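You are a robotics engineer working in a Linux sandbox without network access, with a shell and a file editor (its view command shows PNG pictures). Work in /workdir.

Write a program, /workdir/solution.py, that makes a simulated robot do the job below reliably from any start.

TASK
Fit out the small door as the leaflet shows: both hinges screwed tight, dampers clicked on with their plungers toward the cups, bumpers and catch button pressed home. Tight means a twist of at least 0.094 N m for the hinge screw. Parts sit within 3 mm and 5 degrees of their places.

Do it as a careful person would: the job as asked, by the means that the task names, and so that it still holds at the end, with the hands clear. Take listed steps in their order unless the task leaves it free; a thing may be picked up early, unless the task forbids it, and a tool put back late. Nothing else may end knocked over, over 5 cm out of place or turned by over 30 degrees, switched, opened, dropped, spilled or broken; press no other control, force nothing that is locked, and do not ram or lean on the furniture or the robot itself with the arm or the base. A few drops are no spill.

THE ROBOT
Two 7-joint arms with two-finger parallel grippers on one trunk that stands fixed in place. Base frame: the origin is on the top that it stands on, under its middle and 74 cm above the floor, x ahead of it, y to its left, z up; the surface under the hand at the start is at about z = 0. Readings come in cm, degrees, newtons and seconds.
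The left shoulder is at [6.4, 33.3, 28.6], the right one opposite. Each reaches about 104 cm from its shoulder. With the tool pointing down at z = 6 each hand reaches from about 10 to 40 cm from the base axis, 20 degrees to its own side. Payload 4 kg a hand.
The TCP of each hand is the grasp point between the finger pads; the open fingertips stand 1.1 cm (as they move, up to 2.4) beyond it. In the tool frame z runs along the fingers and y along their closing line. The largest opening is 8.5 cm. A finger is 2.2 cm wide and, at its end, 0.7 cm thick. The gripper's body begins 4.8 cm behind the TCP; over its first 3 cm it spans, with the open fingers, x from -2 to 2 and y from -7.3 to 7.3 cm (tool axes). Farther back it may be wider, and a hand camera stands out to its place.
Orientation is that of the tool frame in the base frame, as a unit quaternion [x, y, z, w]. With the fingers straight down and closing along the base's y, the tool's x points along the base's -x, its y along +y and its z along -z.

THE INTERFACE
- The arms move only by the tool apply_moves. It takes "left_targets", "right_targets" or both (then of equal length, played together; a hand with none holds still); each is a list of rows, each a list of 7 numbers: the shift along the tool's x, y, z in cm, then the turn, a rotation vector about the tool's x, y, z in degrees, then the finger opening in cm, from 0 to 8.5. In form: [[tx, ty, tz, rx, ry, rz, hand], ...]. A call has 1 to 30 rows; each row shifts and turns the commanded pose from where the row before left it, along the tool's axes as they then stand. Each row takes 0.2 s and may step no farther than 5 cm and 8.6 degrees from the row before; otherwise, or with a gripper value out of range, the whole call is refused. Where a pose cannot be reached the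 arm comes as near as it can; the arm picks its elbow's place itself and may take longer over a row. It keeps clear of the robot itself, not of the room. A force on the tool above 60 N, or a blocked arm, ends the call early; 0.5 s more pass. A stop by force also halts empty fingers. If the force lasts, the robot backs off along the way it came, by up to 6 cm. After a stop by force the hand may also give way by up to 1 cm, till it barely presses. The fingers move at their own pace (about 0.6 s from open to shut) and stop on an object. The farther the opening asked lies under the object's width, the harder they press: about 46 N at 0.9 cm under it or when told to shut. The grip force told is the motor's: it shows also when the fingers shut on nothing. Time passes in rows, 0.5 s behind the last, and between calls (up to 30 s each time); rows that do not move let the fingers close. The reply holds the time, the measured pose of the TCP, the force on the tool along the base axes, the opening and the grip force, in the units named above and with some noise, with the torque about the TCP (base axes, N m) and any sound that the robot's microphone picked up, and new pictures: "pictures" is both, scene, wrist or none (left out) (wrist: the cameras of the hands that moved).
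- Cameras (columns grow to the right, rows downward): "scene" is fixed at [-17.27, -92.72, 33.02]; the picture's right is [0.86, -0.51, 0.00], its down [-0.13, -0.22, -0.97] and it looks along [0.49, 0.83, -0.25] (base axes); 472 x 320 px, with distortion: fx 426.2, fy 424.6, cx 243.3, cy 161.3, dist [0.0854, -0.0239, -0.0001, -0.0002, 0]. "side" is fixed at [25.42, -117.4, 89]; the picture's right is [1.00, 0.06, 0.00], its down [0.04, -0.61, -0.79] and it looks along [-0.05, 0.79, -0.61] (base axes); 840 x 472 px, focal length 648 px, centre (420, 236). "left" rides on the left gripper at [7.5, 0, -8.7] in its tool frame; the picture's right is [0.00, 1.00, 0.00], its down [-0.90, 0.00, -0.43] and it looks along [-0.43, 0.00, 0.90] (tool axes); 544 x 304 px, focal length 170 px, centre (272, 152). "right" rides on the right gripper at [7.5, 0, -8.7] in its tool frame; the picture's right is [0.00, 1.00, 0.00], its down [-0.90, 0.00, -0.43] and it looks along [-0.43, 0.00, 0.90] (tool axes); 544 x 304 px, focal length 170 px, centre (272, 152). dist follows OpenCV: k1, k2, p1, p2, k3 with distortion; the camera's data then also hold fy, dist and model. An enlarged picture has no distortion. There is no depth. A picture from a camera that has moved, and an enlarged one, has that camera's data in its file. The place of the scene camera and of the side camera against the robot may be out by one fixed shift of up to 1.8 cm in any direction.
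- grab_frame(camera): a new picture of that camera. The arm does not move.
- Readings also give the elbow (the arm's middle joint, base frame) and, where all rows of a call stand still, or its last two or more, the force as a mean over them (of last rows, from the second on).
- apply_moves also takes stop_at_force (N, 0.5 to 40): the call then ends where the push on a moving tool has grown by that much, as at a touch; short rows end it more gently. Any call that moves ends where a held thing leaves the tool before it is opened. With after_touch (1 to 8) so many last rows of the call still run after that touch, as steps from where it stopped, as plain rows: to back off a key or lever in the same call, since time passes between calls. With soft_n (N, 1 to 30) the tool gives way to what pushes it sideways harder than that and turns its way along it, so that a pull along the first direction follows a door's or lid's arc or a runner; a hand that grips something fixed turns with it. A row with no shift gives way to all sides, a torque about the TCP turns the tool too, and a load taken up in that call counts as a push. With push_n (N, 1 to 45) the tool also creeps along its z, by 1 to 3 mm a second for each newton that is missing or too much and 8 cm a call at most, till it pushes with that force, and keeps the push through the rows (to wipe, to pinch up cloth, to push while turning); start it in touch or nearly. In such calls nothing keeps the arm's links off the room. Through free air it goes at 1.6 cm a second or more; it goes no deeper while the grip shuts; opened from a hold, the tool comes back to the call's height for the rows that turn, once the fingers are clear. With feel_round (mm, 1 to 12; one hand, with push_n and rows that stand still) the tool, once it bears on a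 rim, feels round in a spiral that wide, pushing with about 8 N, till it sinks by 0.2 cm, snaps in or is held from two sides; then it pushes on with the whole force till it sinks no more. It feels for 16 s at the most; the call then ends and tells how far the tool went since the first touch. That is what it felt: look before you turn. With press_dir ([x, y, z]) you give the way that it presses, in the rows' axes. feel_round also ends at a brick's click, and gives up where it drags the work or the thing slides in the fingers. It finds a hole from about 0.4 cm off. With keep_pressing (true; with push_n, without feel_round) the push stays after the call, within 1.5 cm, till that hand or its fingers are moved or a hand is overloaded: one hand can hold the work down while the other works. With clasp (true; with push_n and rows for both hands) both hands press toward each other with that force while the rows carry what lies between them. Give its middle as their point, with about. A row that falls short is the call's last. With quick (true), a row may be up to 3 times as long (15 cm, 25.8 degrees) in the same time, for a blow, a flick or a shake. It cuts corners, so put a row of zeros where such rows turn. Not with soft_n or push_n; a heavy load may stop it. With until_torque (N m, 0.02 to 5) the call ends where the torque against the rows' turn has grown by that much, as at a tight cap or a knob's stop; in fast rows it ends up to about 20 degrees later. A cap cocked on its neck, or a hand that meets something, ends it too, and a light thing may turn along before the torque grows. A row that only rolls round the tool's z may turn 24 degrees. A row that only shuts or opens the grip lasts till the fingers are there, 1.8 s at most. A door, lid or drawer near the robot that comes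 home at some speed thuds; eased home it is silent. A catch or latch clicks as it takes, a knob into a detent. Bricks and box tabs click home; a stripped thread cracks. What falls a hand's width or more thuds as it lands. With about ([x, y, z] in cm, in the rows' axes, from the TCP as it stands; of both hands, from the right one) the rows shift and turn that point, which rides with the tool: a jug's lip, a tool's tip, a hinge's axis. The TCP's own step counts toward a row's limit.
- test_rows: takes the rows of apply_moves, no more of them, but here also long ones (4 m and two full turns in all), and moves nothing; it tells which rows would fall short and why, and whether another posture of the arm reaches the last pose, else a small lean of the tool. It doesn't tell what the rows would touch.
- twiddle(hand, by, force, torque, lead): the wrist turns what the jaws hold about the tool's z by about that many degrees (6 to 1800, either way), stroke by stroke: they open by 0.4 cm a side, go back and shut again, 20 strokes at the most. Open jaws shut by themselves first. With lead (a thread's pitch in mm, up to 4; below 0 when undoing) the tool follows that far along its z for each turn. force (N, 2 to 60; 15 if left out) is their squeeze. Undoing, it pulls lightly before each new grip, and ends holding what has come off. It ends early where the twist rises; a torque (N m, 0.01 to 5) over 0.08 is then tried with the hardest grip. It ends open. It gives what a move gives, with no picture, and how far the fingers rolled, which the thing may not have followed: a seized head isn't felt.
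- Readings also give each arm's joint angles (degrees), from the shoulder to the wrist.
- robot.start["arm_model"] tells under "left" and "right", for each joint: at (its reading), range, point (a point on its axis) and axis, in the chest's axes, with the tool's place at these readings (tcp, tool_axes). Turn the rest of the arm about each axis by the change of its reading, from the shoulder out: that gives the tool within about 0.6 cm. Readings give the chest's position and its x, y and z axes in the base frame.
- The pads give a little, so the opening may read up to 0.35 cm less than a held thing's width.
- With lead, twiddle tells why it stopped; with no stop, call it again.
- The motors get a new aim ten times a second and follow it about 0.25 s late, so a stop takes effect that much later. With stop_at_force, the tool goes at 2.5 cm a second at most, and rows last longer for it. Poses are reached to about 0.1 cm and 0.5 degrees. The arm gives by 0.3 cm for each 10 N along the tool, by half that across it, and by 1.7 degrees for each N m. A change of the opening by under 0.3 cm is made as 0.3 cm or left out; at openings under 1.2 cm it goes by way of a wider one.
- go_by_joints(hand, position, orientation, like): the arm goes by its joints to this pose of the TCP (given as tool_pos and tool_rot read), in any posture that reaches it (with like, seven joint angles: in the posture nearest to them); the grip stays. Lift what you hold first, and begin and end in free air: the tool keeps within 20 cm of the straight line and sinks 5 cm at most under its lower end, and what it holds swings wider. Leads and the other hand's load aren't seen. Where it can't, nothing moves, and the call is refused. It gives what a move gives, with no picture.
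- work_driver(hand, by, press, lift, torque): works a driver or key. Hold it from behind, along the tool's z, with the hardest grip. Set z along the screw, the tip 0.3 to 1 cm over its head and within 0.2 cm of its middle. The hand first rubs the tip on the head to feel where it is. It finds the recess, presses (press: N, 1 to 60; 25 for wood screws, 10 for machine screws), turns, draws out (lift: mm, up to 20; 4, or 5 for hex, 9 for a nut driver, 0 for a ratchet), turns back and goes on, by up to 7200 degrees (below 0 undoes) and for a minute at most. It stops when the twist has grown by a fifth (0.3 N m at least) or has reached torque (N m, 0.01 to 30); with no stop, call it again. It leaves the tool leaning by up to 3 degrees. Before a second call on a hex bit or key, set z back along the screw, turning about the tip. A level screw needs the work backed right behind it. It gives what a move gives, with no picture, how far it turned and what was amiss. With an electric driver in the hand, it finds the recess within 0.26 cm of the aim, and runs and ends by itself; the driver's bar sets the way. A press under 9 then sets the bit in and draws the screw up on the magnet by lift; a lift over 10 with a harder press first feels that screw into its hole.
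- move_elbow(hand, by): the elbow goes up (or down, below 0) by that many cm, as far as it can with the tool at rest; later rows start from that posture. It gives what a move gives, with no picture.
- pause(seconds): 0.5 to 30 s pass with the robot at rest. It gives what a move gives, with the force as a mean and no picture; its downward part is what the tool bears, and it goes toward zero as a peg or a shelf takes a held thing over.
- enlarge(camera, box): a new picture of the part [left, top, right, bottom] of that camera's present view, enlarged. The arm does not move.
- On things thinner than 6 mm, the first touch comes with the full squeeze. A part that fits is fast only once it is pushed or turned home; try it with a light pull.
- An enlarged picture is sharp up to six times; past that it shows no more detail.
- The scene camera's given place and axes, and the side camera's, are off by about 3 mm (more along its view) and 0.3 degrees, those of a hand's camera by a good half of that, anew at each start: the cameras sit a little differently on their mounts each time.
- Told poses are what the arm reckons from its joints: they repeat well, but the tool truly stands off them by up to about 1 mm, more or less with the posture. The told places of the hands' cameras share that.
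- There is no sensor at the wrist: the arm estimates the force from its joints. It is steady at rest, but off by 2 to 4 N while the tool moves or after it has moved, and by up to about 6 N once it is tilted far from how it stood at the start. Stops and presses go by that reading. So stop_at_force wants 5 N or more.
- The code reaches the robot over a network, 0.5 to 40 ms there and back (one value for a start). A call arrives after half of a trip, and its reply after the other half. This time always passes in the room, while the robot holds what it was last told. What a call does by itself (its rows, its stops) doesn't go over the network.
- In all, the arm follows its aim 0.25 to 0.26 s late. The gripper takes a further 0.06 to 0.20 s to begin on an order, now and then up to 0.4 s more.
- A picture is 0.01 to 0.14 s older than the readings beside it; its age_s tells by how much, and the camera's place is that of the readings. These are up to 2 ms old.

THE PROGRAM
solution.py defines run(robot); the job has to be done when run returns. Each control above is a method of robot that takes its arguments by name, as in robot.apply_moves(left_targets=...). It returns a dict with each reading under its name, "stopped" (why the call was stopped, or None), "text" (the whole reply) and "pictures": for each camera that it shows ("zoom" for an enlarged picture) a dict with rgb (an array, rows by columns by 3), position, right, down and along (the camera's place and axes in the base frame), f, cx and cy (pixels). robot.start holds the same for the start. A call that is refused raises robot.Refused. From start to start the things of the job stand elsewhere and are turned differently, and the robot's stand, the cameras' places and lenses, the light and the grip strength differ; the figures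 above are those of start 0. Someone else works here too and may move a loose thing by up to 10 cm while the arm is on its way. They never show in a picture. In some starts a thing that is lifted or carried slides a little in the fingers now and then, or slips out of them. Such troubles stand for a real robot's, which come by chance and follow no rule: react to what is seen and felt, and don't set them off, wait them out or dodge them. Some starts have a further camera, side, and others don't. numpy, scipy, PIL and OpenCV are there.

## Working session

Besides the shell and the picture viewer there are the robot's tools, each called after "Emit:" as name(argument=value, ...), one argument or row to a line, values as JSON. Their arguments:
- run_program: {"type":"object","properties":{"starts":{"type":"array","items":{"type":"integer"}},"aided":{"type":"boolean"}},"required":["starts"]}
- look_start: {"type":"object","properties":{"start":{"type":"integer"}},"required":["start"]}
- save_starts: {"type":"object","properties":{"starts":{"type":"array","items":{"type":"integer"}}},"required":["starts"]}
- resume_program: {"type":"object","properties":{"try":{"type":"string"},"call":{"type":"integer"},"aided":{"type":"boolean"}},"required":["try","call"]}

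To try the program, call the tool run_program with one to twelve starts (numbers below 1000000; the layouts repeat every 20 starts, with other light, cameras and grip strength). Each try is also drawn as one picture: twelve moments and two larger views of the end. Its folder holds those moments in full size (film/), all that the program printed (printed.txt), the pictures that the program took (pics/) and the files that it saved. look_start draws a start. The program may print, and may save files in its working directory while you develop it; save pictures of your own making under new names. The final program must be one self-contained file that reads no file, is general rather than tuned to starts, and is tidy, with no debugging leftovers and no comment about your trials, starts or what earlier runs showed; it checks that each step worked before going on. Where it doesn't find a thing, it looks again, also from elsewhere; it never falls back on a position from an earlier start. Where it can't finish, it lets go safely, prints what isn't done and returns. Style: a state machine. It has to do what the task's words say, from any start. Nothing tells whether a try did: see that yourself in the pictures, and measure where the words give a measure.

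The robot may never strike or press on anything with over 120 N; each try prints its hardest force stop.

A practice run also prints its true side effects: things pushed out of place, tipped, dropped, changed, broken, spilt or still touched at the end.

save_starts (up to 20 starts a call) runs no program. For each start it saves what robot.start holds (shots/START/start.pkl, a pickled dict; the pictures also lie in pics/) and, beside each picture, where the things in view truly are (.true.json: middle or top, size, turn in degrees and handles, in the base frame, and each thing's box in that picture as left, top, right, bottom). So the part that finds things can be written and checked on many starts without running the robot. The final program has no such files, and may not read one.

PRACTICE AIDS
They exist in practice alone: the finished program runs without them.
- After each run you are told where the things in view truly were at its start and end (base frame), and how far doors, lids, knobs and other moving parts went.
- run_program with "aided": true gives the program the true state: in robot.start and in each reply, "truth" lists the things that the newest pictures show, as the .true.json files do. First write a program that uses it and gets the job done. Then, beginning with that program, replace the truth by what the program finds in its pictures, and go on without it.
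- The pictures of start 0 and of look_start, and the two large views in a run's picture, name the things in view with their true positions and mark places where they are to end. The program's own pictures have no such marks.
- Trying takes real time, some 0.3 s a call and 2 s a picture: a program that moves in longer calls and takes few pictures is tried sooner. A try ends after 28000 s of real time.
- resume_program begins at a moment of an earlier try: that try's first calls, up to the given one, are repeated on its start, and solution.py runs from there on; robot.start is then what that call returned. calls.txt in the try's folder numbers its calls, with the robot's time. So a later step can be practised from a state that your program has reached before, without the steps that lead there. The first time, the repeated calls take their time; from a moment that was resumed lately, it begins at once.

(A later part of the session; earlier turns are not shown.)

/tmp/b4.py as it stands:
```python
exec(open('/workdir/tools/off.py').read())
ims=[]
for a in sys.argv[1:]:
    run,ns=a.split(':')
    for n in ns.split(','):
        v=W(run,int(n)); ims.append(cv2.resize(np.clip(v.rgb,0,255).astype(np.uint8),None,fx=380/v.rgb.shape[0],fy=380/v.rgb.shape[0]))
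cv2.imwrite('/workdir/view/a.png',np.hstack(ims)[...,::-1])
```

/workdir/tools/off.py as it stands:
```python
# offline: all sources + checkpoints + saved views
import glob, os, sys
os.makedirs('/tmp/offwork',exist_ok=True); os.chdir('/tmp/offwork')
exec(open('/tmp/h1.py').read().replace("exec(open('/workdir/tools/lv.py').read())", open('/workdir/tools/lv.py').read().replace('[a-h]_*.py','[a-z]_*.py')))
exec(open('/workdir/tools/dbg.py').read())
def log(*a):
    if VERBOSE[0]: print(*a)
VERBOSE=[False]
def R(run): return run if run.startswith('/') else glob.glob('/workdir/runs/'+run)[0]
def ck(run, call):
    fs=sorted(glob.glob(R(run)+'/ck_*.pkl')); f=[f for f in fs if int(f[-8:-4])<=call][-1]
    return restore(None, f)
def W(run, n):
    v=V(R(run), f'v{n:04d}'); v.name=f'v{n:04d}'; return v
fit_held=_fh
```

View /workdir/view/a.png

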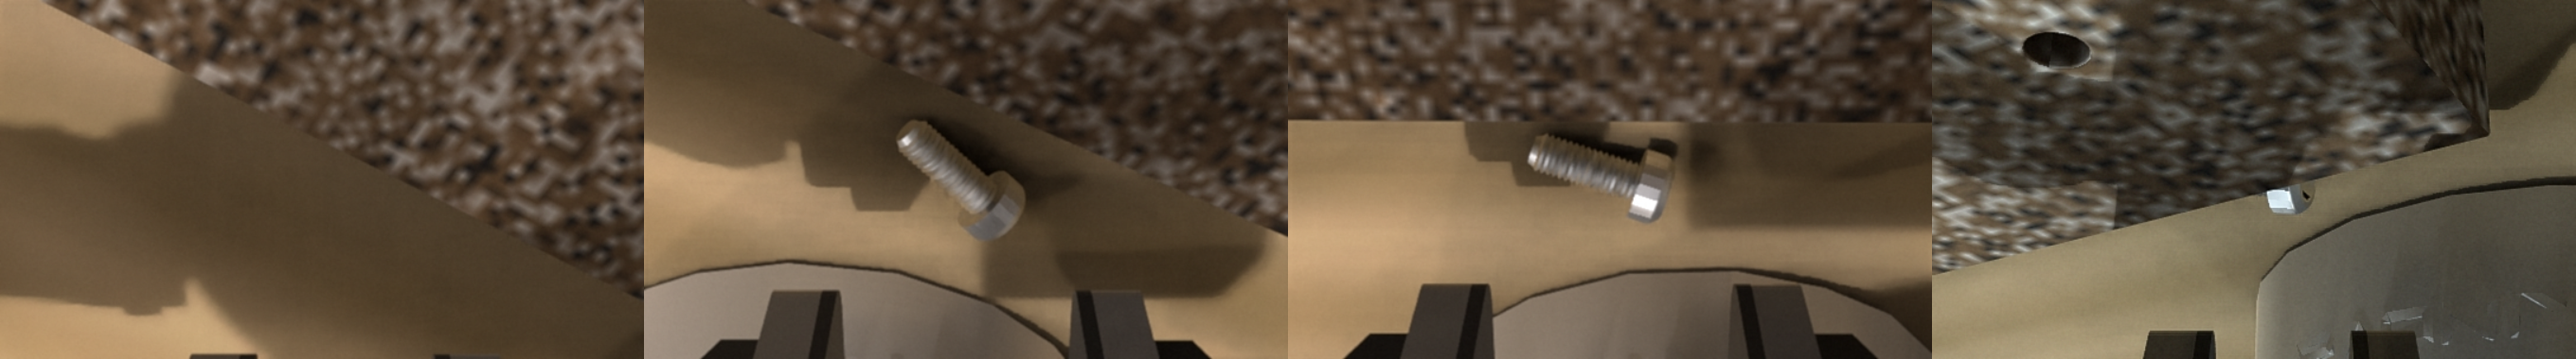

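```bash
cd /workdir; cat src/b_arm.py | sed -n '85,240p'
```

```text
        """The poses from a to b with the wrist rolling the way that its limit allows,
        and the joints at their end; None where there is no such way."""
        wanted = 0.0 if loose else max(0.0, min(3.0, np.min(self.high - np.abs(joints)) - 1.0))
        for extra in (0, -1, 1):
            poses = between(a, b, extra)
            if len(poses) < 50:
                end, room = self.follow(joints, poses)
                if room > wanted:
                    return poses, end
        return None


class Arm:
    """One arm with its newest readings and the pose that it was last told to take."""

    def __init__(self, robot, name):
        self.robot, self.name = robot, name
        start = robot.start
        chest = Pose(start["chest position"], np.array(start["chest axes"]).T)
        self.kin = Kinematics(start["arm_model"][name], chest)
        self.reply = start
        self.opening = 8.5
        self.goal, self.free_moves = self.pose, 5
        self.touch, self.snapped = None, False      # where it was last held up, and whether something snapped on the way

    def reading(self, key):
        return np.array(self.reply[f"{self.name}_{key}"], float)

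    @property
    def pose(self):
        return Pose(self.reading("tool_pos"), Rotation.from_quat(self.reading("tool_rot")).as_matrix())

    @property
    def gap(self):
        return float(self.reading("finger_gap"))

    @property
    def force(self):
        return self.reading("ft_force")

    @property
    def joints(self):
        return self.reading("joint angles")

    def heard(self, word):
        return word in self.reply["text"].lower()

    def take(self, reply):
        """Takes the reply of a call that left the commanded pose unknown."""
        self.reply = reply
        self.goal, self.free_moves = self.pose, 0
        return reply

    def off(self, pose):
        """How far the tool is from a pose, as distance and angle."""
        step = self.pose.inverse() @ pose
        return np.linalg.norm(step.pos), np.linalg.norm(to_vector(step.rot))

    def rows(self, poses):
        rows, last = [], self.goal
        for pose in poses:
            step = last.inverse() @ pose
            rows.append([*map(float, step.pos), *map(float, to_vector(step.rot)), self.opening])
            last = pose
        return rows

    def play(self, poses, **options):
        """Moves through poses; tells whether the last one was reached unhindered."""
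        for first in range(0, len(poses), 30):
            part = poses[first:first + 30]
            self.reply = self.robot.apply_moves(**{f"{self.name}_targets": self.rows(part)}, **options)
            distance, angle = self.off(part[-1])
            if self.reply["stopped"] or "push_n" in options or distance > 0.8 or angle > 3.0:
                self.take(self.reply)
                return False
            self.goal = part[-1]
        return True

    def line(self, pose, stride=4.0, **options):
        return self.play(between(self.goal, pose, 0, stride), **options)

    def fly(self, poses, **options):
        """A move in free air. The joints stick a little, so only the mean error is taken out."""
        if not self.play(poses, **options):
            return False
        self.free_moves += 1
        error = self.goal.inverse() @ self.pose
        share = 1.0 / min(self.free_moves + 1, 8)
        self.goal = self.goal @ Pose(share * error.pos, from_vector(share * to_vector(error.rot)))
        return True

    def feel(self, pose, beyond, way=-UP, firm=0.26, step=0.15):
        """Goes along a way in small steps, to a pose and so far beyond it, till something holds
        the tool up. Tells how far short of the pose that was, or None where nothing did."""
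        self.goal = self.goal.shifted(0.6 * (self.pose.pos - self.goal.pos))
        ahead, free, self.snapped = (pose.pos - self.goal.pos) @ way, self.force @ way, False
        for left in np.linspace(ahead, -beyond, int(np.ceil((ahead + beyond) / step - 0.1)) + 1)[1:]:
            error = self.pose.pos - self.goal.pos
            if left > 0.0 and error @ way > -0.14:
                self.goal = self.goal.shifted(0.5 * (error - way * (error @ way)))
            moved = self.play([pose.shifted(-left * way)])
            lag = (self.goal.pos - self.pose.pos) @ way
            self.snapped |= self.heard("snap")
            if not moved or lag + 0.02 * (free - self.force @ way) > firm:
                self.touch = self.pose
                self.play([self.goal.shifted(-(lag + 0.02) * way)])
                return (pose.pos - self.touch.pos) @ way
        return None

    def tug(self):
        """Pulls up lightly, and tells whether something holds the tool down."""
        return self.feel(self.goal.raised(0.35), 0.0, UP, step=0.1) is not None

    def press(self, forces):
        """Presses straight down with one force after another until something snaps home,
        eases off, and tells whether it did."""
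        down = (-UP @ self.goal.rot).tolist()
        for force in forces:
            if not self.snapped:
                self.hold_still(8, push_n=force, press_dir=down)
                self.snapped = self.heard("snap")
        self.hold_still(8, push_n=5.0, press_dir=down)
        return self.snapped

    def hold_still(self, count=1, **options):
        return self.play([self.goal] * count, **options)

    def rest(self, seconds=0.5):
        self.reply = self.robot.pause(seconds=seconds)

    def grip(self, opening):
        self.opening = float(opening)
        self.hold_still()
        return self.gap

    def would_reach(self, poses):
        """Asks the robot whether it can follow poses."""
        some = [poses[round(k)] for k in np.linspace(0, len(poses) - 1, min(len(poses), 30))]
        return "short" not in self.robot.test_rows(**{f"{self.name}_targets": self.rows(some)})["text"]

    def raise_elbow(self):
        """Takes the elbow up again where it has sunk to one side."""
        sunk = self.kin.posture([self.goal])[2][0, 2] - self.reading("elbow")[2]
        if sunk > 1.5:
            self.take(self.robot.move_elbow(hand=self.name, by=float(sunk)))

    def swing_to(self, pose, joints):
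        """Goes to a pose by the joints; tells whether it could."""
        try:
            self.reply = self.robot.go_by_joints(
                hand=self.name, position=pose.pos.tolist(), like=joints.tolist(),
                orientation=Rotation.from_matrix(pose.rot).as_quat().tolist())
        except self.robot.Refused:
            return False
        self.take(self.reply)
        return self.off(pose)[0] < 1.0
```

```bash
cd /workdir; W=170 tools/lq 038_start86 500 700 | cut -c1-260 | head -60; W=170 tools/lq 038_start86 | tail -22 | cut -c1-200
```

```text
f0.05 504 grip left 0.4 [-0.1 0.1 2.1]
505 STATE PASS_OVER screw 2
515 = fit_offered (screw80@[33.33 1.16 2.38]y26.9t80.0 [33. 4.03 10.93]y50.4t49.8 .) -> ([32.86 3.86 10.97]y51.1t48.6 0.29)
fNone 523 grip right 0.88 [ 1. -1.1 0.2]
527 STATE FIT screw 2
534 = fit_seated_hinge (v0534 [15.7 -7.45 2.15]y-102.5 ) -> ([15.65 -7.53 2.15]y-103.2 0.34)
f0.19 548 = held (v0548) shift [-0.12 -0.03 0.19] turn [ 1.27 0.39 -0.02] score 0.36
550 stopped apply_moves stopped in row 5 (right hand): the held thing left the tool; the commanded pose is now the measured one
550 HELD right [32.27 0.47 14.93] -> [18.12 -8.04 7.52] at [20.96 -6.34 9.06] [3.65 0.19] stopped in row 5 (right hand): the held thing left the tool; the commande
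550 TROUBLE the screw slipped out of the fingers
550 STATE SEEK screw 2
none-6.34,1.9 574 = identify_small ([24.66 -2.94 1.9 ] .) -> screw80@[24.45 -3.03 2.38]y29.4t80.0
574 STATE PICK screw 2
574 > pick (right screw80@[24.45 -3.03 2.38]y29.4t80.0 Pw0.5c-0.1) lean [ 0. -0. 0.] yaw 29 spare [2.]
583 = refit (screw80@[24.45 -3.03 2.38]y29.4t80.0 v0583 .) -> 0.65
f-0.06 594 grip right 0.4 [ 0.4 -2. 2.7]
595 STATE PASS_OVER screw 2
606 = fit_offered (screw80@[24.27 -3.16 2.38]y28.4t80.0 [33.11 4.01 11.07]y-66.5t64.8 .) -> ([33.37 4.1 10.98]y-68.5t62.6 0.27)
fNone 614 grip left 0.88 [0.9 1.5 0.7]
618 STATE FIT screw 2
620 stopped apply_moves stopped in row 7 (left hand): the held thing left the tool; the commanded pose is now the measured one
620 HELD left [34.35 5.77 11.98] -> [17.98 -8.08 8.03] at [25.05 -1.98 9.79] [ 9.5 27.59] stopped in row 7 (left hand): the held thing left the tool; the commanded
620 TROUBLE the screw slipped out of the fingers
620 STATE SEEK screw 2
628 = identify_small ([25.05 -1.98 1.9 ] .) -> screw80@[27.32 -0.36 2.38]y-102.5t80.0
628 STATE PICK screw 2
628 > pick (right screw80@[27.32 -0.36 2.38]y-102.5t80.0 Pw0.5c-0.1) lean [ 0. 0. -0.] yaw -103 spare [2.]
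636 = refit (screw80@[27.32 -0.36 2.38]y-102.5t80.0 v0636 .) -> 0.79
f-0.07 647 grip right 0.4 [-0.3 -1.6 1.7]
648 STATE PASS_OVER screw 2
658 = fit_offered (screw80@[27.06 -0.42 2.38]y-101.4t80.0 [33. 4.04 10.92]y-65.9t65.4 .) -> ([33.25 4.2 10.98]y-69.7t63.8 0.28)
fNone 666 grip left 0.88 [0.7 2. 1.1]
671 STATE FIT screw 2
678 = fit_seated_hinge (v0678 [15.65 -7.53 2.15]y-103.2 ) -> ([15.86 -7.47 2.15]y-102.6 0.40)
f0.16 692 = held (v0692) shift [-0.13 0.02 0.15] turn [0.25 3.22 0.01] score 0.40
1637 STATE PICK catch button 1
1637 TROUBLE the catch button can't be grasped where it seems to be
1637 STATE SEEK catch button 1
1645 = identify_small ([ 28.67 -15.87 0. ] .) -> catch button180@[ 28.68 -15.86 0.35]y180.0
1645 STATE PICK catch button 1
1645 TROUBLE the catch button can't be grasped where it seems to be
1645 STATE SEEK catch button 1
1653 = identify_small ([ 28.68 -15.86 0. ] .) -> catch button180@[ 28.69 -15.86 0.35]y-180.0
1653 STATE PICK catch button 1
1653 TROUBLE the catch button can't be grasped where it seems to be
1653 STATE SEEK catch button 1
1661 = identify_small ([ 28.69 -15.86 0. ] .) -> catch button180@[ 28.68 -15.85 0.35]y-180.0
1661 STATE PICK catch button 1
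1661 TROUBLE the catch button can't be grasped where it seems to be
1661 STATE SEEK catch button 1
1669 = identify_small ([ 28.68 -15.85 0. ] .) -> catch button180@[ 28.69 -15.84 0.35]y180.0
1669 STATE PICK catch button 1
1669 TROUBLE the catch button can't be grasped where it seems to be
1669 STATE SEEK catch button 1
1677 = identify_small ([ 28.69 -15.84 0. ] .) -> catch button180@[ 28.68 -15.87 0.35]y180.0
1677 STATE PICK catch button 1
1677 TROUBLE the catch button can't be grasped where it seems to be
```

```bash
cd /workdir; grep -n "TROUBLE\|stopped\|HELD" runs/038_start103/log.txt | cut -c1-220 | grep -v "twist has" | head -30
```

```text
57:[357 487s]    stopped apply_moves stopped in row 3 (right hand): the force on the tool passed its limit at 60 N (the readings are from after the stop); the commanded pose is now the measured one
58:[357 487s] TROUBLE the screw slipped out of the fingers
73:[410 557s]    stopped apply_moves stopped in row 17 (right hand): the held thing left the tool; the commanded pose is now the measured one
74:[410 557s]   HELD right [33.81  2.45 12.35] -> [19.46 10.45  8.03] at [21.87  9.14  8.72] [ 2.83 17.26] stopped in row 17 (right hand): the held thing left the tool; the commanded pose is now the measured one [ 64.1  
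75:[410 557s] TROUBLE the screw slipped out of the fingers
109:[528 679s] TROUBLE the screw did not come between the fingers
178:[808 993s] TROUBLE the screw is not where it was
315:[1414 1704s] TROUBLE the damper does not go in
342:[1520 1807s]    stopped apply_moves stopped in row 14 (right hand): the held thing left the tool; the commanded pose is now the measured one
343:[1520 1807s]   HELD right [ 28.92 -27.66   6.82] -> [37.34 11.65  7.75] at [35.71  4.52 10.05] [7.66 2.32] stopped in row 14 (right hand): the held thing left the tool; the commanded pose is now the measured one [ 40
344:[1520 1807s] TROUBLE the bumper slipped out of the fingers
```

```bash
cd /workdir; W=260 tools/lg 038_start103 325 375 | cut -c1-260 | tail -22; echo; W=200 tools/lq 038_start103 1340 1460 | cut -c1-400; echo;  W=200 tools/lq 038_start103 500 535 | cut -c1-300
```

```text
[329 449s] feel left [31.68 -0.76 4.48] -> -0.01 | (2,-1,-6;1) (3,1,-13;2) (1,-5,-2;4) (-0,-5,19;7) (-2,-6,-2;5)
[331 451s] STATE SEEK screw 1
[339 457s] = identify_small ((v0335 v0339) [30.55 -0.73 1.9 ] .) -> screw80@[31.27 -0.86 2.38]y175.0t80.0
[339 457s] STATE FIND screw 1
[339 457s] STATE PICK screw 1
[339 457s] > pick (right screw80@[31.27 -0.86 2.38]y175.0t80.0 Pw0.5c-0.1) lean [ 0. 0. -0.] yaw 175 spare [2.]
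[347 477s] = refit (screw80@[31.27 -0.86 2.38]y175.0t80.0 v0347 .) -> 0.80
[354 484s] feel right [29.37 -0.58 4.32] -> 0.04 | (-1,-2,-3;1) (6,0,-4;1) (8,3,6;2) (9,4,20;6) (9,4,-2;4)
[356 486s] grip right 0.4 [ 1. -1.3 1.1]
[357 487s] stopped apply_moves stopped in row 3 (right hand): the force on the tool passed its limit at 60 N (the readings are from after the stop); the commanded pose is now the measured one
[357 487s] TROUBLE the screw slipped out of the fingers
[357 487s] STATE SEEK screw 1
[367 501s] = identify_small ((v0363 v0367) [29.22 -0.51 1.9 ] .) -> screw80@[31.26 -0.34 2.38]y-171.2t80.0
[367 501s] STATE FIND screw 1
[367 501s] STATE PICK screw 1
[367 501s] > pick (left screw80@[31.26 -0.34 2.38]y-171.2t80.0 Pw0.5c-0.1) lean [ 0. -0. 0.] yaw -171 spare [2.]
[373 509s] = refit (screw80@[31.26 -0.34 2.38]y-171.2t80.0 v0373 .) -> 0.64

f0.54 f0.44 f0.66 f0.65 f0.43 f0.67 f0.49 f0.49 f0.66 1414 TROUBLE the damper does not go in
1414 STATE FIT damper 2
1421 = fit_seated_hinge (v1421 [19.12 -8.6 2.15]y179.4 ) -> ([19.05 -8.6 2.15]y177.9 0.31)
f0.02 1436 = held (v1436) shift [ 0.37 -0.04 -0.13] turn [-0.2 0.4 0.3] score 0.42
f0.79 f0.87 f0.38 

f0.01 502 STATE SEEK screw 2
510 = identify_small ([30.68 -1.2 1.9 ] .) -> screw80@[31.27 -0.75 2.38]y-143.5t80.0
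510 STATE PICK screw 2
510 > pick (right screw80@[31.27 -0.75 2.38]y-143.5t80.0 Pw0.5c-0.1) lean [ 0. -0. 0.] yaw -143 spare [2.]
517 = refit (screw80@[31.27 -0.75 2.38]y-143.5t80.0 v0517 .) -> 0.81
f0.03 527 grip right 0.0 [-0.2 0.2 8.2]
528 TROUBLE the screw did not come between the fingers
528 STATE SEEK screw 2
```

```bash
cd /workdir; cat src/c_shapes.py | sed -n '78,184p'; python3 /tmp/b4.py 038_start86:1641,1645
```

```text
    @property
    def blocks(self):
        return [self.pose.at(block) for block in self.solid.blocks]

    def hides(self, eye, points):
        return self.solid.entry(self.pose.local(eye), self.pose.local(points)) < 1.0


def span(half):
    return -half, half


def fingertip(gap):
    """How far the fingertips stand beyond the TCP at an opening."""
    return 2.4 - 5.715 + np.sqrt(5.715 ** 2 - (gap / 2.0 - 0.55) ** 2)


PAD = 1.1                 # half the width of a finger's pad
PAD_THICKNESS = 0.75


@lru_cache(maxsize=None)
def fingers(gap):
    """The pads, the links behind them and the palm, in the tool frame."""
    tip, half = fingertip(gap), gap / 2.0
    boxes = []
    for x, inner, outer, low, high in ((PAD, 0.0, PAD_THICKNESS, 0.0, 3.8), (0.8, 0.7, 1.5, 0.55, 4.0),
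                                       (2.0, 0.0, 3.2, 3.7, 5.4), (2.0, 0.0, 4.7 - 0.4 * half, 5.4, tip + 7.0)):
        boxes += [(span(x), (s * (half + inner), s * (half + outer)), (tip - high, tip - low)) for s in (-1, 1)]
    return Solid(boxes + [(span(2.0), span(max(6.4, half + 3.0)), (-8.5, -5.8))], step=5.0)


# The door: the origin is the middle of its top face, the cups lie toward -y.
DOOR_TOP = 1.9
HINGE_SEATS = np.array([[-8.5, -8.1, 0.0], [8.5, -8.1, 0.0]])       # between each hinge's screw holes
CUPS = np.array([[-8.5, -9.05, 0.0], [8.5, -9.05, 0.0]])
SCREW_HOLES = np.array([[-10.9, -8.1, 0.0], [-6.1, -8.1, 0.0], [6.1, -8.1, 0.0], [10.9, -8.1, 0.0]])
BUMPER_HOLES = np.array([[-12.5, 9.3, 0.0], [12.5, 9.3, 0.0]])
BUTTON_HOLE = np.array([0.0, 9.3, 0.0])
DOOR_HOLES = np.vstack([SCREW_HOLES, BUMPER_HOLES, BUTTON_HOLE])
HOLE_RADIUS = 0.24
DOOR = Solid([(span(15.0), span(11.3), (-DOOR_TOP, 0.0))], step=0.8)

# The boards that the parts come on, and the block with the screwdrivers: the origin is on top.
BOARD_TOP, RAIL_TOP = 2.2, 3.4
SCREW_BOARD = Solid([(span(5.5), span(8.5), (-BOARD_TOP, 0.0))], step=0.5)
HINGE_BOARD = Solid([(span(11.0), span(8.5), (-BOARD_TOP, 0.0))], step=0.5)
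BLOCK_TOP = 7.0
BLOCK = Solid([(span(3.5), span(9.5), (-BLOCK_TOP, 0.0))], step=0.5)

# The leaflet: the origin is the middle of its foot; it leans back toward x.
LEAFLET = Solid([((0.0, 0.3), span(21.0), (0.0, 32.5))], step=1.0)
LEAFLET_LEAN = 35.5
LEAFLET_ZONE = Solid([((-0.5, 8.0), span(26.0), (-2.0, 33.0))], step=100.0)

# The screwdrivers: the origin is on top of the handle; the electric one's bar lies along x.
DRIVER_TOP, DRIVER_LENGTH = 22.6, 22.0
DRIVER = Solid([(span(2.0), span(2.0), (-11.5, -0.3))], step=0.4)
HAND_DRIVER_TOP = 19.6
HAND_DRIVER = Solid(rounds=[(0.0, 0.0, -10.0, 1.2, 0.0, 1.5)], step=0.4)

# A hinge: the origin is on top of its flange, between the screw holes; x runs along its arm.
FLANGE = 0.25
FLANGE_HOLES = np.array([[0.0, -2.4, 0.0], [0.0, 2.4, 0.0]])
CUP = np.array([0.95, 0.0, 0.0])
ARM_TOP = 1.53
HINGE = Solid([((1.45, 7.9), span(0.75), (0.2, ARM_TOP)),
               ((0.63, 1.5), (0.43, 0.58), (-0.1, 0.6)), ((0.63, 1.5), (-0.58, -0.43), (-0.1, 0.6)),
               (span(0.91), (1.55, 3.11), (-FLANGE, 0.0)), (span(0.91), (-3.11, -1.55), (-FLANGE, 0.0))],
              [(0.95, 0.0, -FLANGE, 1.85, 0.0, 1.85), (0.95, 0.0, -1.38, 1.72, -FLANGE, 1.72)],
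              [(0.95, 0.0, 0.0, 1.55), (0.0, -2.4, 0.0, 0.3), (0.0, 2.4, 0.0, 0.3)], step=0.25)

# A damper: the origin is on top of its body; x runs toward the plunger.
DAMPER = Solid([(span(1.56), span(1.06), (-1.15, -0.03)), ((1.56, 2.74), span(0.66), (-0.97, -0.23)),
                (span(1.38), (0.86, 1.06), (-1.98, -1.15)), (span(1.38), (-1.06, -0.86), (-1.98, -1.15))],
               step=0.2, seams=(span(1.4), span(1.1), (-1.2, -1.1)))


STEM = 0.5                # how thick the stem of a screw, bumper or button is
CHAMFER = 0.075           # at its tip


class Peg:
    """A screw, bumper or button. Its origin is the middle of its head, and its stem runs along -z.
    It lies at one of some tilts (rests), or stands in its board with the origin so high above it."""

    def __init__(self, name, radius, head, crown, stem, rests, stands, recesses=()):
        self.name, self.radius, self.head, self.rests, self.stands = name, radius, head, rests, stands
        self.top, self.tip = head / 2 + crown[0], head / 2 + stem
        self.length = self.top + self.tip
        rounds = [(0.0, 0.0, -head / 2, radius, head / 2, radius), (0.0, 0.0, head / 2, radius, self.top, crown[1])]
        circles = [(0.0, 0.0, self.top, recess) for recess in recesses]
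        shaft, collar = ((0.0, 0.0, -low, STEM / 2, -head / 2, STEM / 2) for low in (self.tip - CHAMFER, stands))
        point = (0.0, 0.0, -self.tip, STEM / 2 - CHAMFER, CHAMFER - self.tip, STEM / 2)
        self.solid, self.cap = Solid((), [shaft, *rounds, point], circles, 0.1), Solid((), [collar, *rounds], circles, 0.1)

    def lying(self, place, tilt, yaw):
        """Its pose on a surface: tilted from upright, with the stem toward yaw."""
        rot = rot_z(yaw) @ rot_y(-tilt)
        return Pose(place - UP * (self.solid.corners @ rot[2]).min(), rot)


SCREW = Peg("screw", 0.45, 0.3, (0.12, 0.37), 1.3, (80.0, 180.0), 0.67, [0.28])
BUMPER = Peg("bumper", 0.6, 0.56, (0.14, 0.48), 0.9, (90.0, 67.0, 180.0), 0.48)
BUTTON = Peg("catch button", 0.9, 0.5, (0.1, 0.8), 0.9, (52.0, 90.0, 180.0), 0.45)
PEGS = (SCREW, BUMPER, BUTTON)
```

View /workdir/view/a.png

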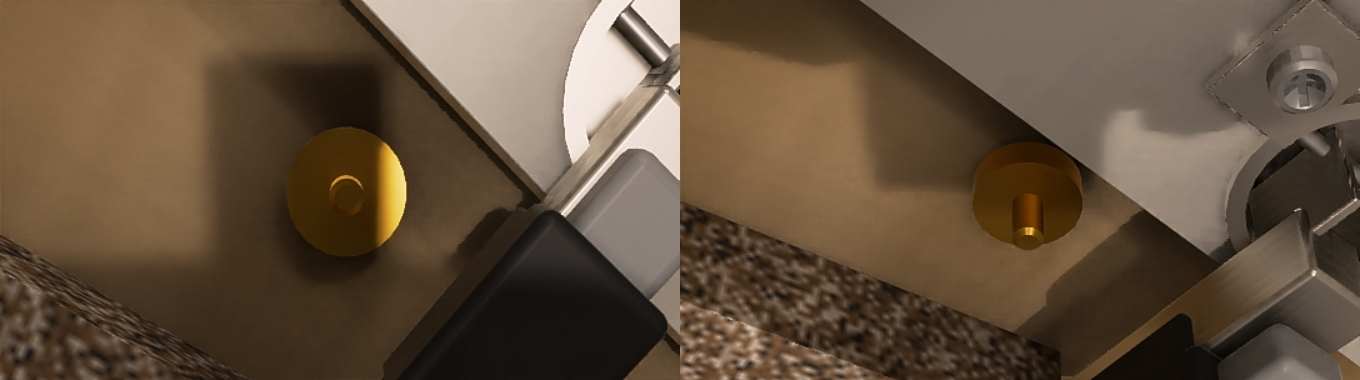

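```bash
cd /workdir; grep -n "button" runs/038_start86/log.txt | head -8 | cut -c1-200; W=200 tools/lq 038_start103 1270 1345 | cut -c1-400;  W=200 tools/lq 038_start103 1436 1490 | cut -c1-400; cat /tmp/b8.py
```

```text
10:[129 193s]  = identify_small ((v0125 v0129) [ 28.71 -15.71   0.  ] .) -> catch button180@[ 28.68 -15.84   0.35]y-180.0t0.0
11:[138 201s]  = identify_small ((v0133 v0138) [ 28.7  -15.76   0.  ] .) -> catch button180@[ 28.66 -15.87   0.35]y-180.0t0.0
380:[1604 1869s] STATE PICK catch button 1 cpu 103
381:[1604 1869s] TROUBLE the catch button can't be grasped where it seems to be
382:[1604 1869s] STATE SEEK catch button 1 cpu 105
383:[1612 1879s]  = identify_small ((v1608 v1612) [ 28.66 -15.87   0.  ] .) -> catch button180@[ 28.7  -15.85   0.35]y-180.0t0.0
384:[1612 1879s] STATE FIND catch button 1 cpu 106
385:[1612 1879s] STATE PICK catch button 1 cpu 106
f0.48 f0.56 f0.49 f0.56 f0.62 f0.66 f0.44 f0.53 f0.54 
1436 = held (v1436) shift [ 0.37 -0.04 -0.13] turn [-0.2 0.4 0.3] score 0.42
f0.79 f0.87 f0.38 f0.86 f0.33 1478 STATE PRESS damper 2
1479 grip left 0.0 [ 2.9 -0.3 -0.3]
exec(open('/workdir/tools/off.py').read())
import time
rng=np.random.default_rng(int(sys.argv[1])); bad=0; n=0; ng=0; T=0
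def put(h,pose,joints):
    h.goal=pose; h.reply=dict(h.reply); h.reply[f'{h.name}_tool_pos']=pose.pos; h.reply[f'{h.name}_tool_rot']=Rotation.from_matrix(pose.rot).as_quat(); h.reply[f'{h.name}_joint angles']=joints
    h.reply[f'{h.name}_elbow']=h.kin.posture([pose])[2][0]
def raised(h,pose,joints):
    P=h.kin.posture([pose])[0][:,0]; k=int(P[0,5]*joints[5]<0); q=P[k].copy()
    return q if np.all(abs(q)<h.kin.high) and np.abs(q-joints).max()<90 and abs(joints[2])>25 else joints
for run in ('031_start8','031_start13','031_start17','031_start2'):
    j=restore(None,sorted(glob.glob(R(run)+"/ck_*.pkl"))[0]); j.things['driver']=Driver(j.things['driver'].pose)
    for h in j.hands: put(h,h.home,h.kin.posture([h.home])[0][0,0]); h.opening=2.0; h.trail=[]; h.reply[f'{h.name}_finger_gap']=2.0
    for k in range(22):
        h=j.hands[k%2]
        while True:
            p=Pose([rng.uniform(10,46),-h.side*rng.uniform(-50,30),rng.uniform(4,12)],aim(rng.uniform(0,360),rng.choice([0,0,20,-20,40,-40,50,-50])))
            if h.kin.reaches([p])[0] and h.spare([p])[0]>0.5: break
        t=time.process_time(); legs=h.way_to(p,False); n+=1
        if legs is None: ng+=1; print('no way to',h.name,p.pos,lean_and_yaw(p.rot)[0].round(),round(lean_and_yaw(p.rot)[1]),h.kin.posture([p])[0][:,0].round().tolist(), h.strain([p]).round(1)); continue
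        put(h,p,raised(h,p,legs[-1][1]))
        if h.way_to(h.home,False) is None and h.way_to(h.home,True) is None: bad+=1; print('STUCK',h.name,p.pos,lean_and_yaw(p.rot)[0].round(),round(lean_and_yaw(p.rot)[1]),h.joints.round())
        T+=time.process_time()-t
        put(h,h.home,h.kin.posture([h.home])[0][0,0])
print(n,'no way',ng,'stuck',bad,'time',T/n)
```

```bash
cd /workdir; W=200 tools/lg 038_start103 1215 1300 | cut -c1-200 | grep -v "STATE CHOOSE" | head -24; W=200 tools/lg 038_start103 1436 1510 | cut -c1-200; grep -n "hinge\|damper" runs/038_start103/*.json 2>/dev/null | head -3; ls runs/038_start103 | grep -v "^v0\|^v1\|^ck_\|^held"
```

```text
[1217 1549s] = refit (damper@[23.95 26.46 4.67]y-15.5t0.3 v1217 .) -> 0.71
[1223 1556s] feel left [24.36 26.36 6.06] -> None | (4,-7,-7;0) (4,5,-5;-0) (-0,-0,-5;-0)
[1225 1557s] grip left 2.24 [ 1.9 -1.4 -0.2]
[1226 1559s] lifted gap 2.24
[1226 1559s] STATE FIT damper 2
[1233 1566s] = fit_seated_hinge (v1233 [19.11 -8.57 2.15]y178.0t0.0 ) -> ([19.12 -8.6 2.15]y179.4t0.0 0.27)
[1241 1572s] feel left [14.69 -9.52 7. ] -> 0.24 | (5,-1,0;0) (-5,-3,-2;1) (-5,4,1;1) (-5,4,16;6) (-4,5,-2;1)
[1246 1577s] = held (v1246) shift [-0. -0.02 0.22] turn [ 0.26 -1.3 0.2 ] score 0.51
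[1255 1585s] feel left [14.72 -8.57 6.57] -> 0.59 | (-0,1,2;0) (-0,2,2;1) (1,-2,4;2) (2,-2,17;6) (2,-1,-2;2)
[1263 1591s] feel left [14.72 -8.67 6.57] -> 0.63 | (2,2,3;1) (-0,1,2;1) (3,2,9;2) (3,2,22;6) (3,3,-1;1)
[1272 1598s] feel left [14.72 -8.47 6.57] -> 0.48 | (-1,-2,-3;-0) (-0,7,-5;-1) (2,-2,5;0) (2,-2,19;4) (-8,1,-2;-1)
[1281 1605s] feel left [14.81 -8.62 6.57] -> 0.56 | (2,2,1;0) (2,3,7;1) (2,3,18;3) (3,5,29;7) (-0,6,1;0)
[1290 1611s] feel left [14.64 -8.52 6.57] -> 0.49 | (-1,1,3;-0) (-3,4,7;-0) (-1,5,9;3) (2,7,21;4) (1,6,-1;0)
[1299 1618s] feel left [14.81 -8.52 6.57] -> 0.56 | (-4,-3,5;1) (-3,4,-1;1) (3,-3,15;3) (3,-3,28;5) (3,-3,-1;1)
[1436 1719s] = held (v1436) shift [ 0.37 -0.04 -0.13] turn [-0.2 0.4 0.3] score 0.42
[1444 1726s] feel left [14.28 -8.49 6.57] -> 0.79 | (1,-2,-2;1) (0,1,-0;1) (1,1,12;4) (2,1,24;6) (-8,1,-4;1)
[1450 1730s] feel left [14.28 -8.59 6.57] -> 0.87 | (-3,4,2;2) (6,1,4;4) (4,1,18;7) (-4,1,-1;2)
[1460 1737s] feel left [14.28 -8.39 6.57] -> 0.38 | (6,-1,3;2) (-5,-2,2;2) (4,0,12;5) (5,-1,24;7) (2,0,-0;3)
[1466 1742s] feel left [14.36 -8.55 6.57] -> 0.86 | (-1,1,-2;1) (-1,3,1;2) (-1,3,15;6) (-1,3,-2;2)
[1476 1749s] feel left [14.19 -8.44 6.57] -> 0.33 | (-1,2,3;0) (-1,-1,-2;1) (-1,-2,5;1) (-1,-2,19;6) (-1,-2,-2;1)
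[1476 1749s] = sink -> [14.19 -8.44 6.57]y-1.3t160.7
[1478 1752s] STATE PRESS damper 2
[1479 1753s] grip left 0.0 [ 2.9 -0.3 -0.3]
[1492 1763s] feel left [14.15 -8.42 7.39] -> -0.01 | (1,-2,0;-0) (0,-0,3;-0) (-1,-1,14;2) (-1,-1,29;5) (-1,1,-2;0)
[1493 1765s] push 15.0 [14.15 -8.43 7.37] [-0.1 3.7 13.2]
[1494 1767s] push 25.0 [14.15 -8.44 7.37] [-0.5 6.7 24.2]
[1495 1769s] push 35.0 [14.15 -8.45 7.36] [-0.9 9.6 34.9]
[1496 1771s] push 45.0 [14.15 -8.46 7.36] [-1.2 12.7 46. ]
[1497 1774s] push 5.0 [14.15 -8.47 7.38] [0.6 1.9 6.4]
[1497 1774s] = press (left (15.00 25.00 35.00 45.00)) -> False
[1498 1775s] STATE PICK bumper 1
[1498 1775s] > pick (right bumper0@[ 28.72 -27.41 2.68]y0.0t0.0 Fw1.2c0.0) lean [ 9. 5. -0.] yaw 120 spare [2.]
[1506 1792s] = refit (bumper0@[ 28.72 -27.41 2.68]y0.0t0.0 v1506 .) -> 1.21
calls.txt
ck.txt
film
film.png
log.txt
pics
printed.txt
solution.py
```

```bash
cd /workdir; grep -n "heard" runs/038_start103/log.txt | cut -c1-150 | tail -14; grep -n "STATE PRESS" -A9 runs/038_start103/log.txt | grep "feel\|press\|STATE PRESS" | cut -c1-150; grep -n "fit_seated" runs/038_start103/log.txt | cut -c1-160; sed -n '1476,1480p' runs/038_start103/calls.txt | cut -c1-200
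```

```text
235:[1051 1334s]    heard: click
236:[1051 1334s]    driver [19.55 10.67 21.95] F [ 0.8  0.8 -5.6] gap 4.2 ['heard: click', 'stops so far: 1, the hardest at 60 N', 'turned: 0.0', 'sto
243:[1074 1373s]    heard: click
244:[1074 1373s]    driver [19.52  5.82 21.95] F [ 1.1  0.2 -5.3] gap 4.2 ['heard: click', 'stops so far: 1, the hardest at 60 N', 'turned: 0.0', 'sto
251:[1096 1409s]    heard: click
252:[1096 1409s]    driver [18.93 -6.3  21.95] F [ 1.4 -0.2 -6. ] gap 4.2 ['heard: click', 'stops so far: 1, the hardest at 60 N', 'turned: 0.0', 'sto
259:[1118 1448s]    heard: click
260:[1118 1448s]    driver [ 18.69 -10.91  21.92] F [ 0.4  0.7 -7.5] gap 4.2 ['heard: click', 'stops so far: 1, the hardest at 60 N', 'turned: 0.0', '
282:[1210 1541s]    heard: snap
372:[1661 1957s]    heard: snap
409:[1817 2132s]    heard: snap
429:[1899 2207s]    heard: snap
277:[1194 1525s] STATE PRESS damper 1 cpu 93
279-[1207 1535s]    feel left [14.72  8.58  7.39] -> 0.12 | (-2,0,3;-1) (-1,1,5;-1) (-1,-3,13;3) (-1,-3,27;4) (-2,-3,-2;-0)
285-[1211 1544s]  = press (left (15.00 25.00 35.00 45.00)) -> True
326:[1478 1752s] STATE PRESS damper 2 cpu 96
328-[1492 1763s]    feel left [14.15 -8.42  7.39] -> -0.01 | (1,-2,0;-0) (0,-0,3;-0) (-1,-1,14;2) (-1,-1,29;5) (-1,1,-2;0)
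334-[1497 1774s]  = press (left (15.00 25.00 35.00 45.00)) -> False
368:[1646 1943s] STATE PRESS bumper 1 cpu 110
370-[1659 1953s]    feel left [37.14 11.75  4.97] -> 0.12 | (2,1,-5;-0) (-0,2,1;-0) (2,-0,14;2) (2,-0,27;5) (2,-0,-1;1)
375-[1662 1960s]  = press (left (15.00 25.00 35.00 45.00)) -> True
405:[1802 2117s] STATE PRESS bumper 2 cpu 117
407-[1815 2127s]    feel left [ 36.3  -13.23   4.97] -> 0.12 | (0,3,-9;-0) (1,1,-0;2) (0,1,13;5) (1,-0,27;7) (-15,7,-1;3)
412-[1818 2134s]  = press (left (15.00 25.00 35.00 45.00)) -> True
426:[1886 2196s] STATE PRESS catch button 1 cpu 119
428-[1898 2205s]    feel right [36.62 -0.59  4.87] -> 0.18 | (1,1,4;2) (1,1,-1;1) (1,2,8;2) (-1,2,20;5) (-3,-0,-1;2)
432-[1900 2209s]  = press (right (15.00 25.00 35.00 45.00)) -> True
29:[248 372s]  = fit_seated_hinge (v0248 [19.47  8.13  2.15]y178.2t0.0 ()) -> ([19.41  8.06  2.15]y178.8t0.0 0.37)
40:[298 410s]  = fit_seated_hinge (v0298 [18.94 -8.87  2.15]y178.2t0.0 ()) -> ([18.9  -8.95  2.15]y178.2t0.0 0.41)
86:[443 598s]  = fit_seated_hinge (v0443 [19.41  8.05  2.15]y178.8t0.0 ) -> ([19.37  8.09  2.15]y179.2t0.0 0.37)
124:[584 750s]  = fit_seated_hinge (v0584 [19.37  8.09  2.15]y179.2t0.0 ) -> ([19.27  8.18  2.15]y177.0t0.0 0.43)
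158:[720 903s]  = fit_seated_hinge (v0720 [18.77 -8.8   2.15]y178.2t0.0 ) -> ([18.81 -8.76  2.15]y178.2t0.0 0.36)
210:[947 1225s]  = fit_seated_hinge (v0947 [18.81 -8.76  2.15]y178.2t0.0 ) -> ([18.85 -8.51  2.15]y178.5t0.0 0.42)
213:[965 1239s]  = fit_seated_hinge (v0965 [18.85 -8.51  2.15]y178.5t0.0 ) -> ([18.85 -8.48  2.15]y178.3t0.0 0.44)
216:[986 1254s]  = fit_seated_hinge (v0986 [18.85 -8.48  2.15]y178.3t0.0 ) -> ([18.87 -8.5   2.15]y178.3t0.0 0.42)
231:[1043 1308s]  = fit_seated_hinge (v1043 [19.38  8.47  2.15]y177.0t0.0 ) -> ([19.51  8.42  2.15]y177.9t0.0 0.31)
239:[1065 1343s]  = fit_seated_hinge (v1065 [19.51  8.42  2.15]y177.9t0.0 ) -> ([19.49  8.44  2.15]y178.7t0.0 0.37)
247:[1088 1382s]  = fit_seated_hinge (v1088 [18.98 -8.56  2.15]y178.3t0.0 ) -> ([18.91 -8.62  2.15]y177.1t0.0 0.35)
255:[1110 1418s]  = fit_seated_hinge (v1110 [18.91 -8.62  2.15]y177.1t0.0 ) -> ([18.92 -8.59  2.15]y178.0t0.0 0.26)
272:[1167 1502s]  = fit_seated_hinge (v1167 [19.43  8.42  2.15]y178.7t0.0 ) -> ([19.62  8.44  2.15]y178.4t0.0 0.42)
293:[1233 1566s]  = fit_seated_hinge (v1233 [19.11 -8.57  2.15]y178.0t0.0 ) -> ([19.12 -8.6   2.15]y179.4t0.0 0.27)
317:[1421 1707s]  = fit_seated_hinge (v1421 [19.12 -8.6   2.15]y179.4t0.0 ) -> ([19.05 -8.6   2.15]y177.9t0.0 0.31)
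1476 1749.2 s apply_moves
1477 1750.2 s apply_moves
1478 1751.7 s apply_moves
1479 1753.0 s apply_moves
1480 1753.0 s test_rows
```

View /workdir/runs/038_start103/film.png

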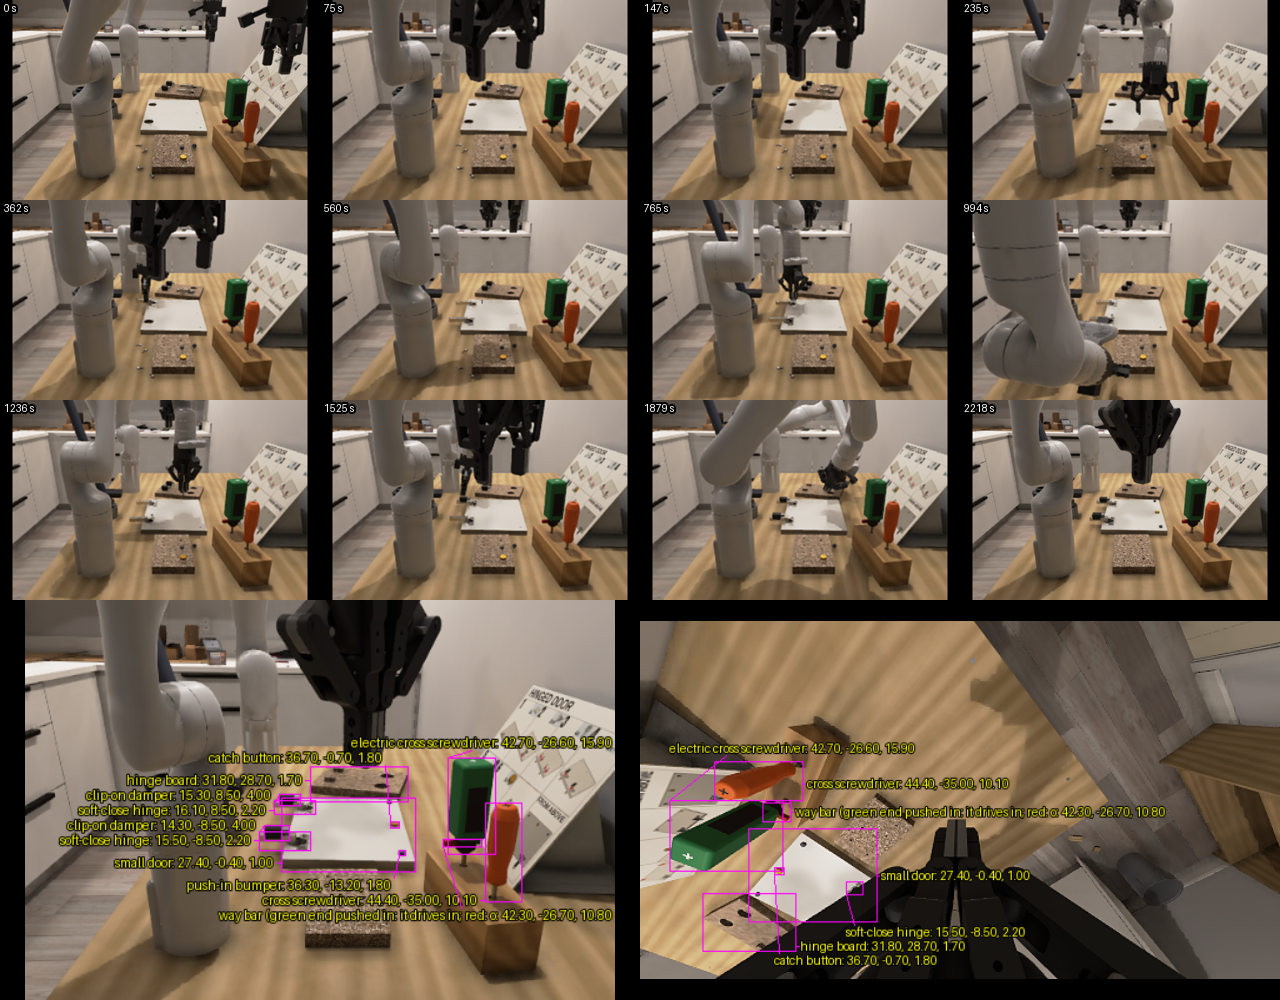

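```bash
cd /workdir; cat /tmp/hv2.py; python3 /tmp/hv2.py 038_start103:1180 038_start103:1246 038_start103:1436 2>&1 | tail -5; ls runs/038_start103/held*; W=200 tools/lg 038_start103 1140 1194 | cut -c1-170 | grep "feel\|held\|pick"; W=200 tools/lg 038_start103 1211 1218 | cut -c1-170
```

```text
exec(open('/workdir/tools/off.py').read())
ims=[]
for a in sys.argv[1:]:
    run,n=a.split(':'); solid,g,vs,spread,touch,out=held(f'{R(run)}/held{int(n):04d}.pkl')
    tool,score=fit_held(solid,g,vs,spread,touch); print(a,round(score,2),tool.inverse().pos-g.tool.inverse().pos,to_vector(tool.rot.T@g.tool.rot))
    v=vs[-1].of_load(); c=tool.inverse().at(solid.corners.mean(0)); r=np.ptp(solid.corners,axis=0).max()*0.85
    ims+=[draw(v,[Body(solid,tool.inverse())],c,r,370)]
mont(ims,4)
  File "/tmp/hv2.py", line 4, in <module>
    run,n=a.split(':'); solid,g,vs,spread,touch,out=held(f'{R(run)}/held{int(n):04d}.pkl')
                                                    ~~~~^^^^^^^^^^^^^^^^^^^^^^^^^^^^^^^^^^
  File "<string>", line 70, in held
FileNotFoundError: [Errno 2] No such file or directory: '/workdir/runs/038_start103/held1180.pkl'
runs/038_start103/held0227.pkl
runs/038_start103/held0277.pkl
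runs/038_start103/held0459.pkl
runs/038_start103/held0599.pkl
runs/038_start103/held0734.pkl
runs/038_start103/held0961.pkl
runs/038_start103/held0981.pkl
runs/038_start103/held1001.pkl
runs/038_start103/held1182.pkl
runs/038_start103/held1246.pkl
runs/038_start103/held1436.pkl
runs/038_start103/held1614.pkl
runs/038_start103/held1770.pkl
runs/038_start103/held1863.pkl
[1142 1470s] feel right [ 42.69 -26.6 20.33] -> -0.01 | (2,-0,8;-3) (0,6,-3;-3) (0,2,9;-0) (1,4,22;3) (-2,1,-2;-2)
[1144 1476s] > pick (left damper@[26.23 34.57 4.68]y-15.4t0.3 Fw2.2c0.1) lean [ 2. 10. -0.] yaw 165 spare [2.]
[1157 1493s] feel left [26.43 34.51 6.1 ] -> None | (5,7,4;-0) (-1,-2,-5;0) (-1,2,-3;0) (-1,2,-2;0)
[1177 1510s] feel left [14.89 7.61 7.08] -> 0.01 | (2,2,-3;-1) (2,5,-1;-1) (1,5,7;1) (1,4,22;5) (3,2,-2;-0)
[1182 1514s] = held (v1182) shift [-0.03 -0.02 -0.01] turn [0.11 0.78 0.42] score 0.54
[1192 1522s] feel left [14.98 8.55 6.42] -> None | (-1,-1,1;0) (0,-1,-3;1) (1,-0,2;2) (-2,-1,2;1) (-2,-1,12;5)
[1211 1544s] push 5.0 [14.72 8.55 7.38] [ 2.3 -0.3 4.6]
[1211 1544s] = press (left (15.00 25.00 35.00 45.00)) -> True
[1212 1545s] STATE PICK damper 2
[1212 1545s] > pick (left damper@[23.95 26.46 4.67]y-15.5t0.3 Fw2.2c0.1) lean [ 5. 19. -0.] yaw 164 spare [2.]
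[1217 1549s] = refit (damper@[23.95 26.46 4.67]y-15.5t0.3 v1217 .) -> 0.71
```

```bash
cd /workdir; python3 /tmp/hv2.py 038_start103:1182 038_start103:1246 038_start103:1436 2>&1 | tail -5; cp view/a.png view/b.png; python3 /tmp/b4.py 038_start103:1167,1233,1421; W=200 tools/lg 038_start103 1182 1208 | cut -c1-170
```

```text
038_start103:1182 0.54 [-0.04 -0.02 -0.01] [0.11 0.78 0.42]
038_start103:1246 0.51 [ 0.01 -0.02  0.21] [ 0.26 -1.3   0.2 ]
038_start103:1436 0.42 [ 0.36 -0.04 -0.13] [-0.2  0.4  0.3]
[1182 1514s] = held (v1182) shift [-0.03 -0.02 -0.01] turn [0.11 0.78 0.42] score 0.54
[1192 1522s] feel left [14.98 8.55 6.42] -> None | (-1,-1,1;0) (0,-1,-3;1) (1,-0,2;2) (-2,-1,2;1) (-2,-1,12;5)
[1192 1522s] = sink -> [14.98 8.55 6.42]y-1.1t169.1
[1194 1525s] STATE PRESS damper 1
[1195 1526s] grip left 0.0 [3.2 0.2 0.2]
[1207 1535s] feel left [14.72 8.58 7.39] -> 0.12 | (-2,0,3;-1) (-1,1,5;-1) (-1,-3,13;3) (-1,-3,27;4) (-2,-3,-2;-0)
[1208 1537s] push 15.0 [14.72 8.52 7.49] [ 1.9 -0.6 13.8]
```

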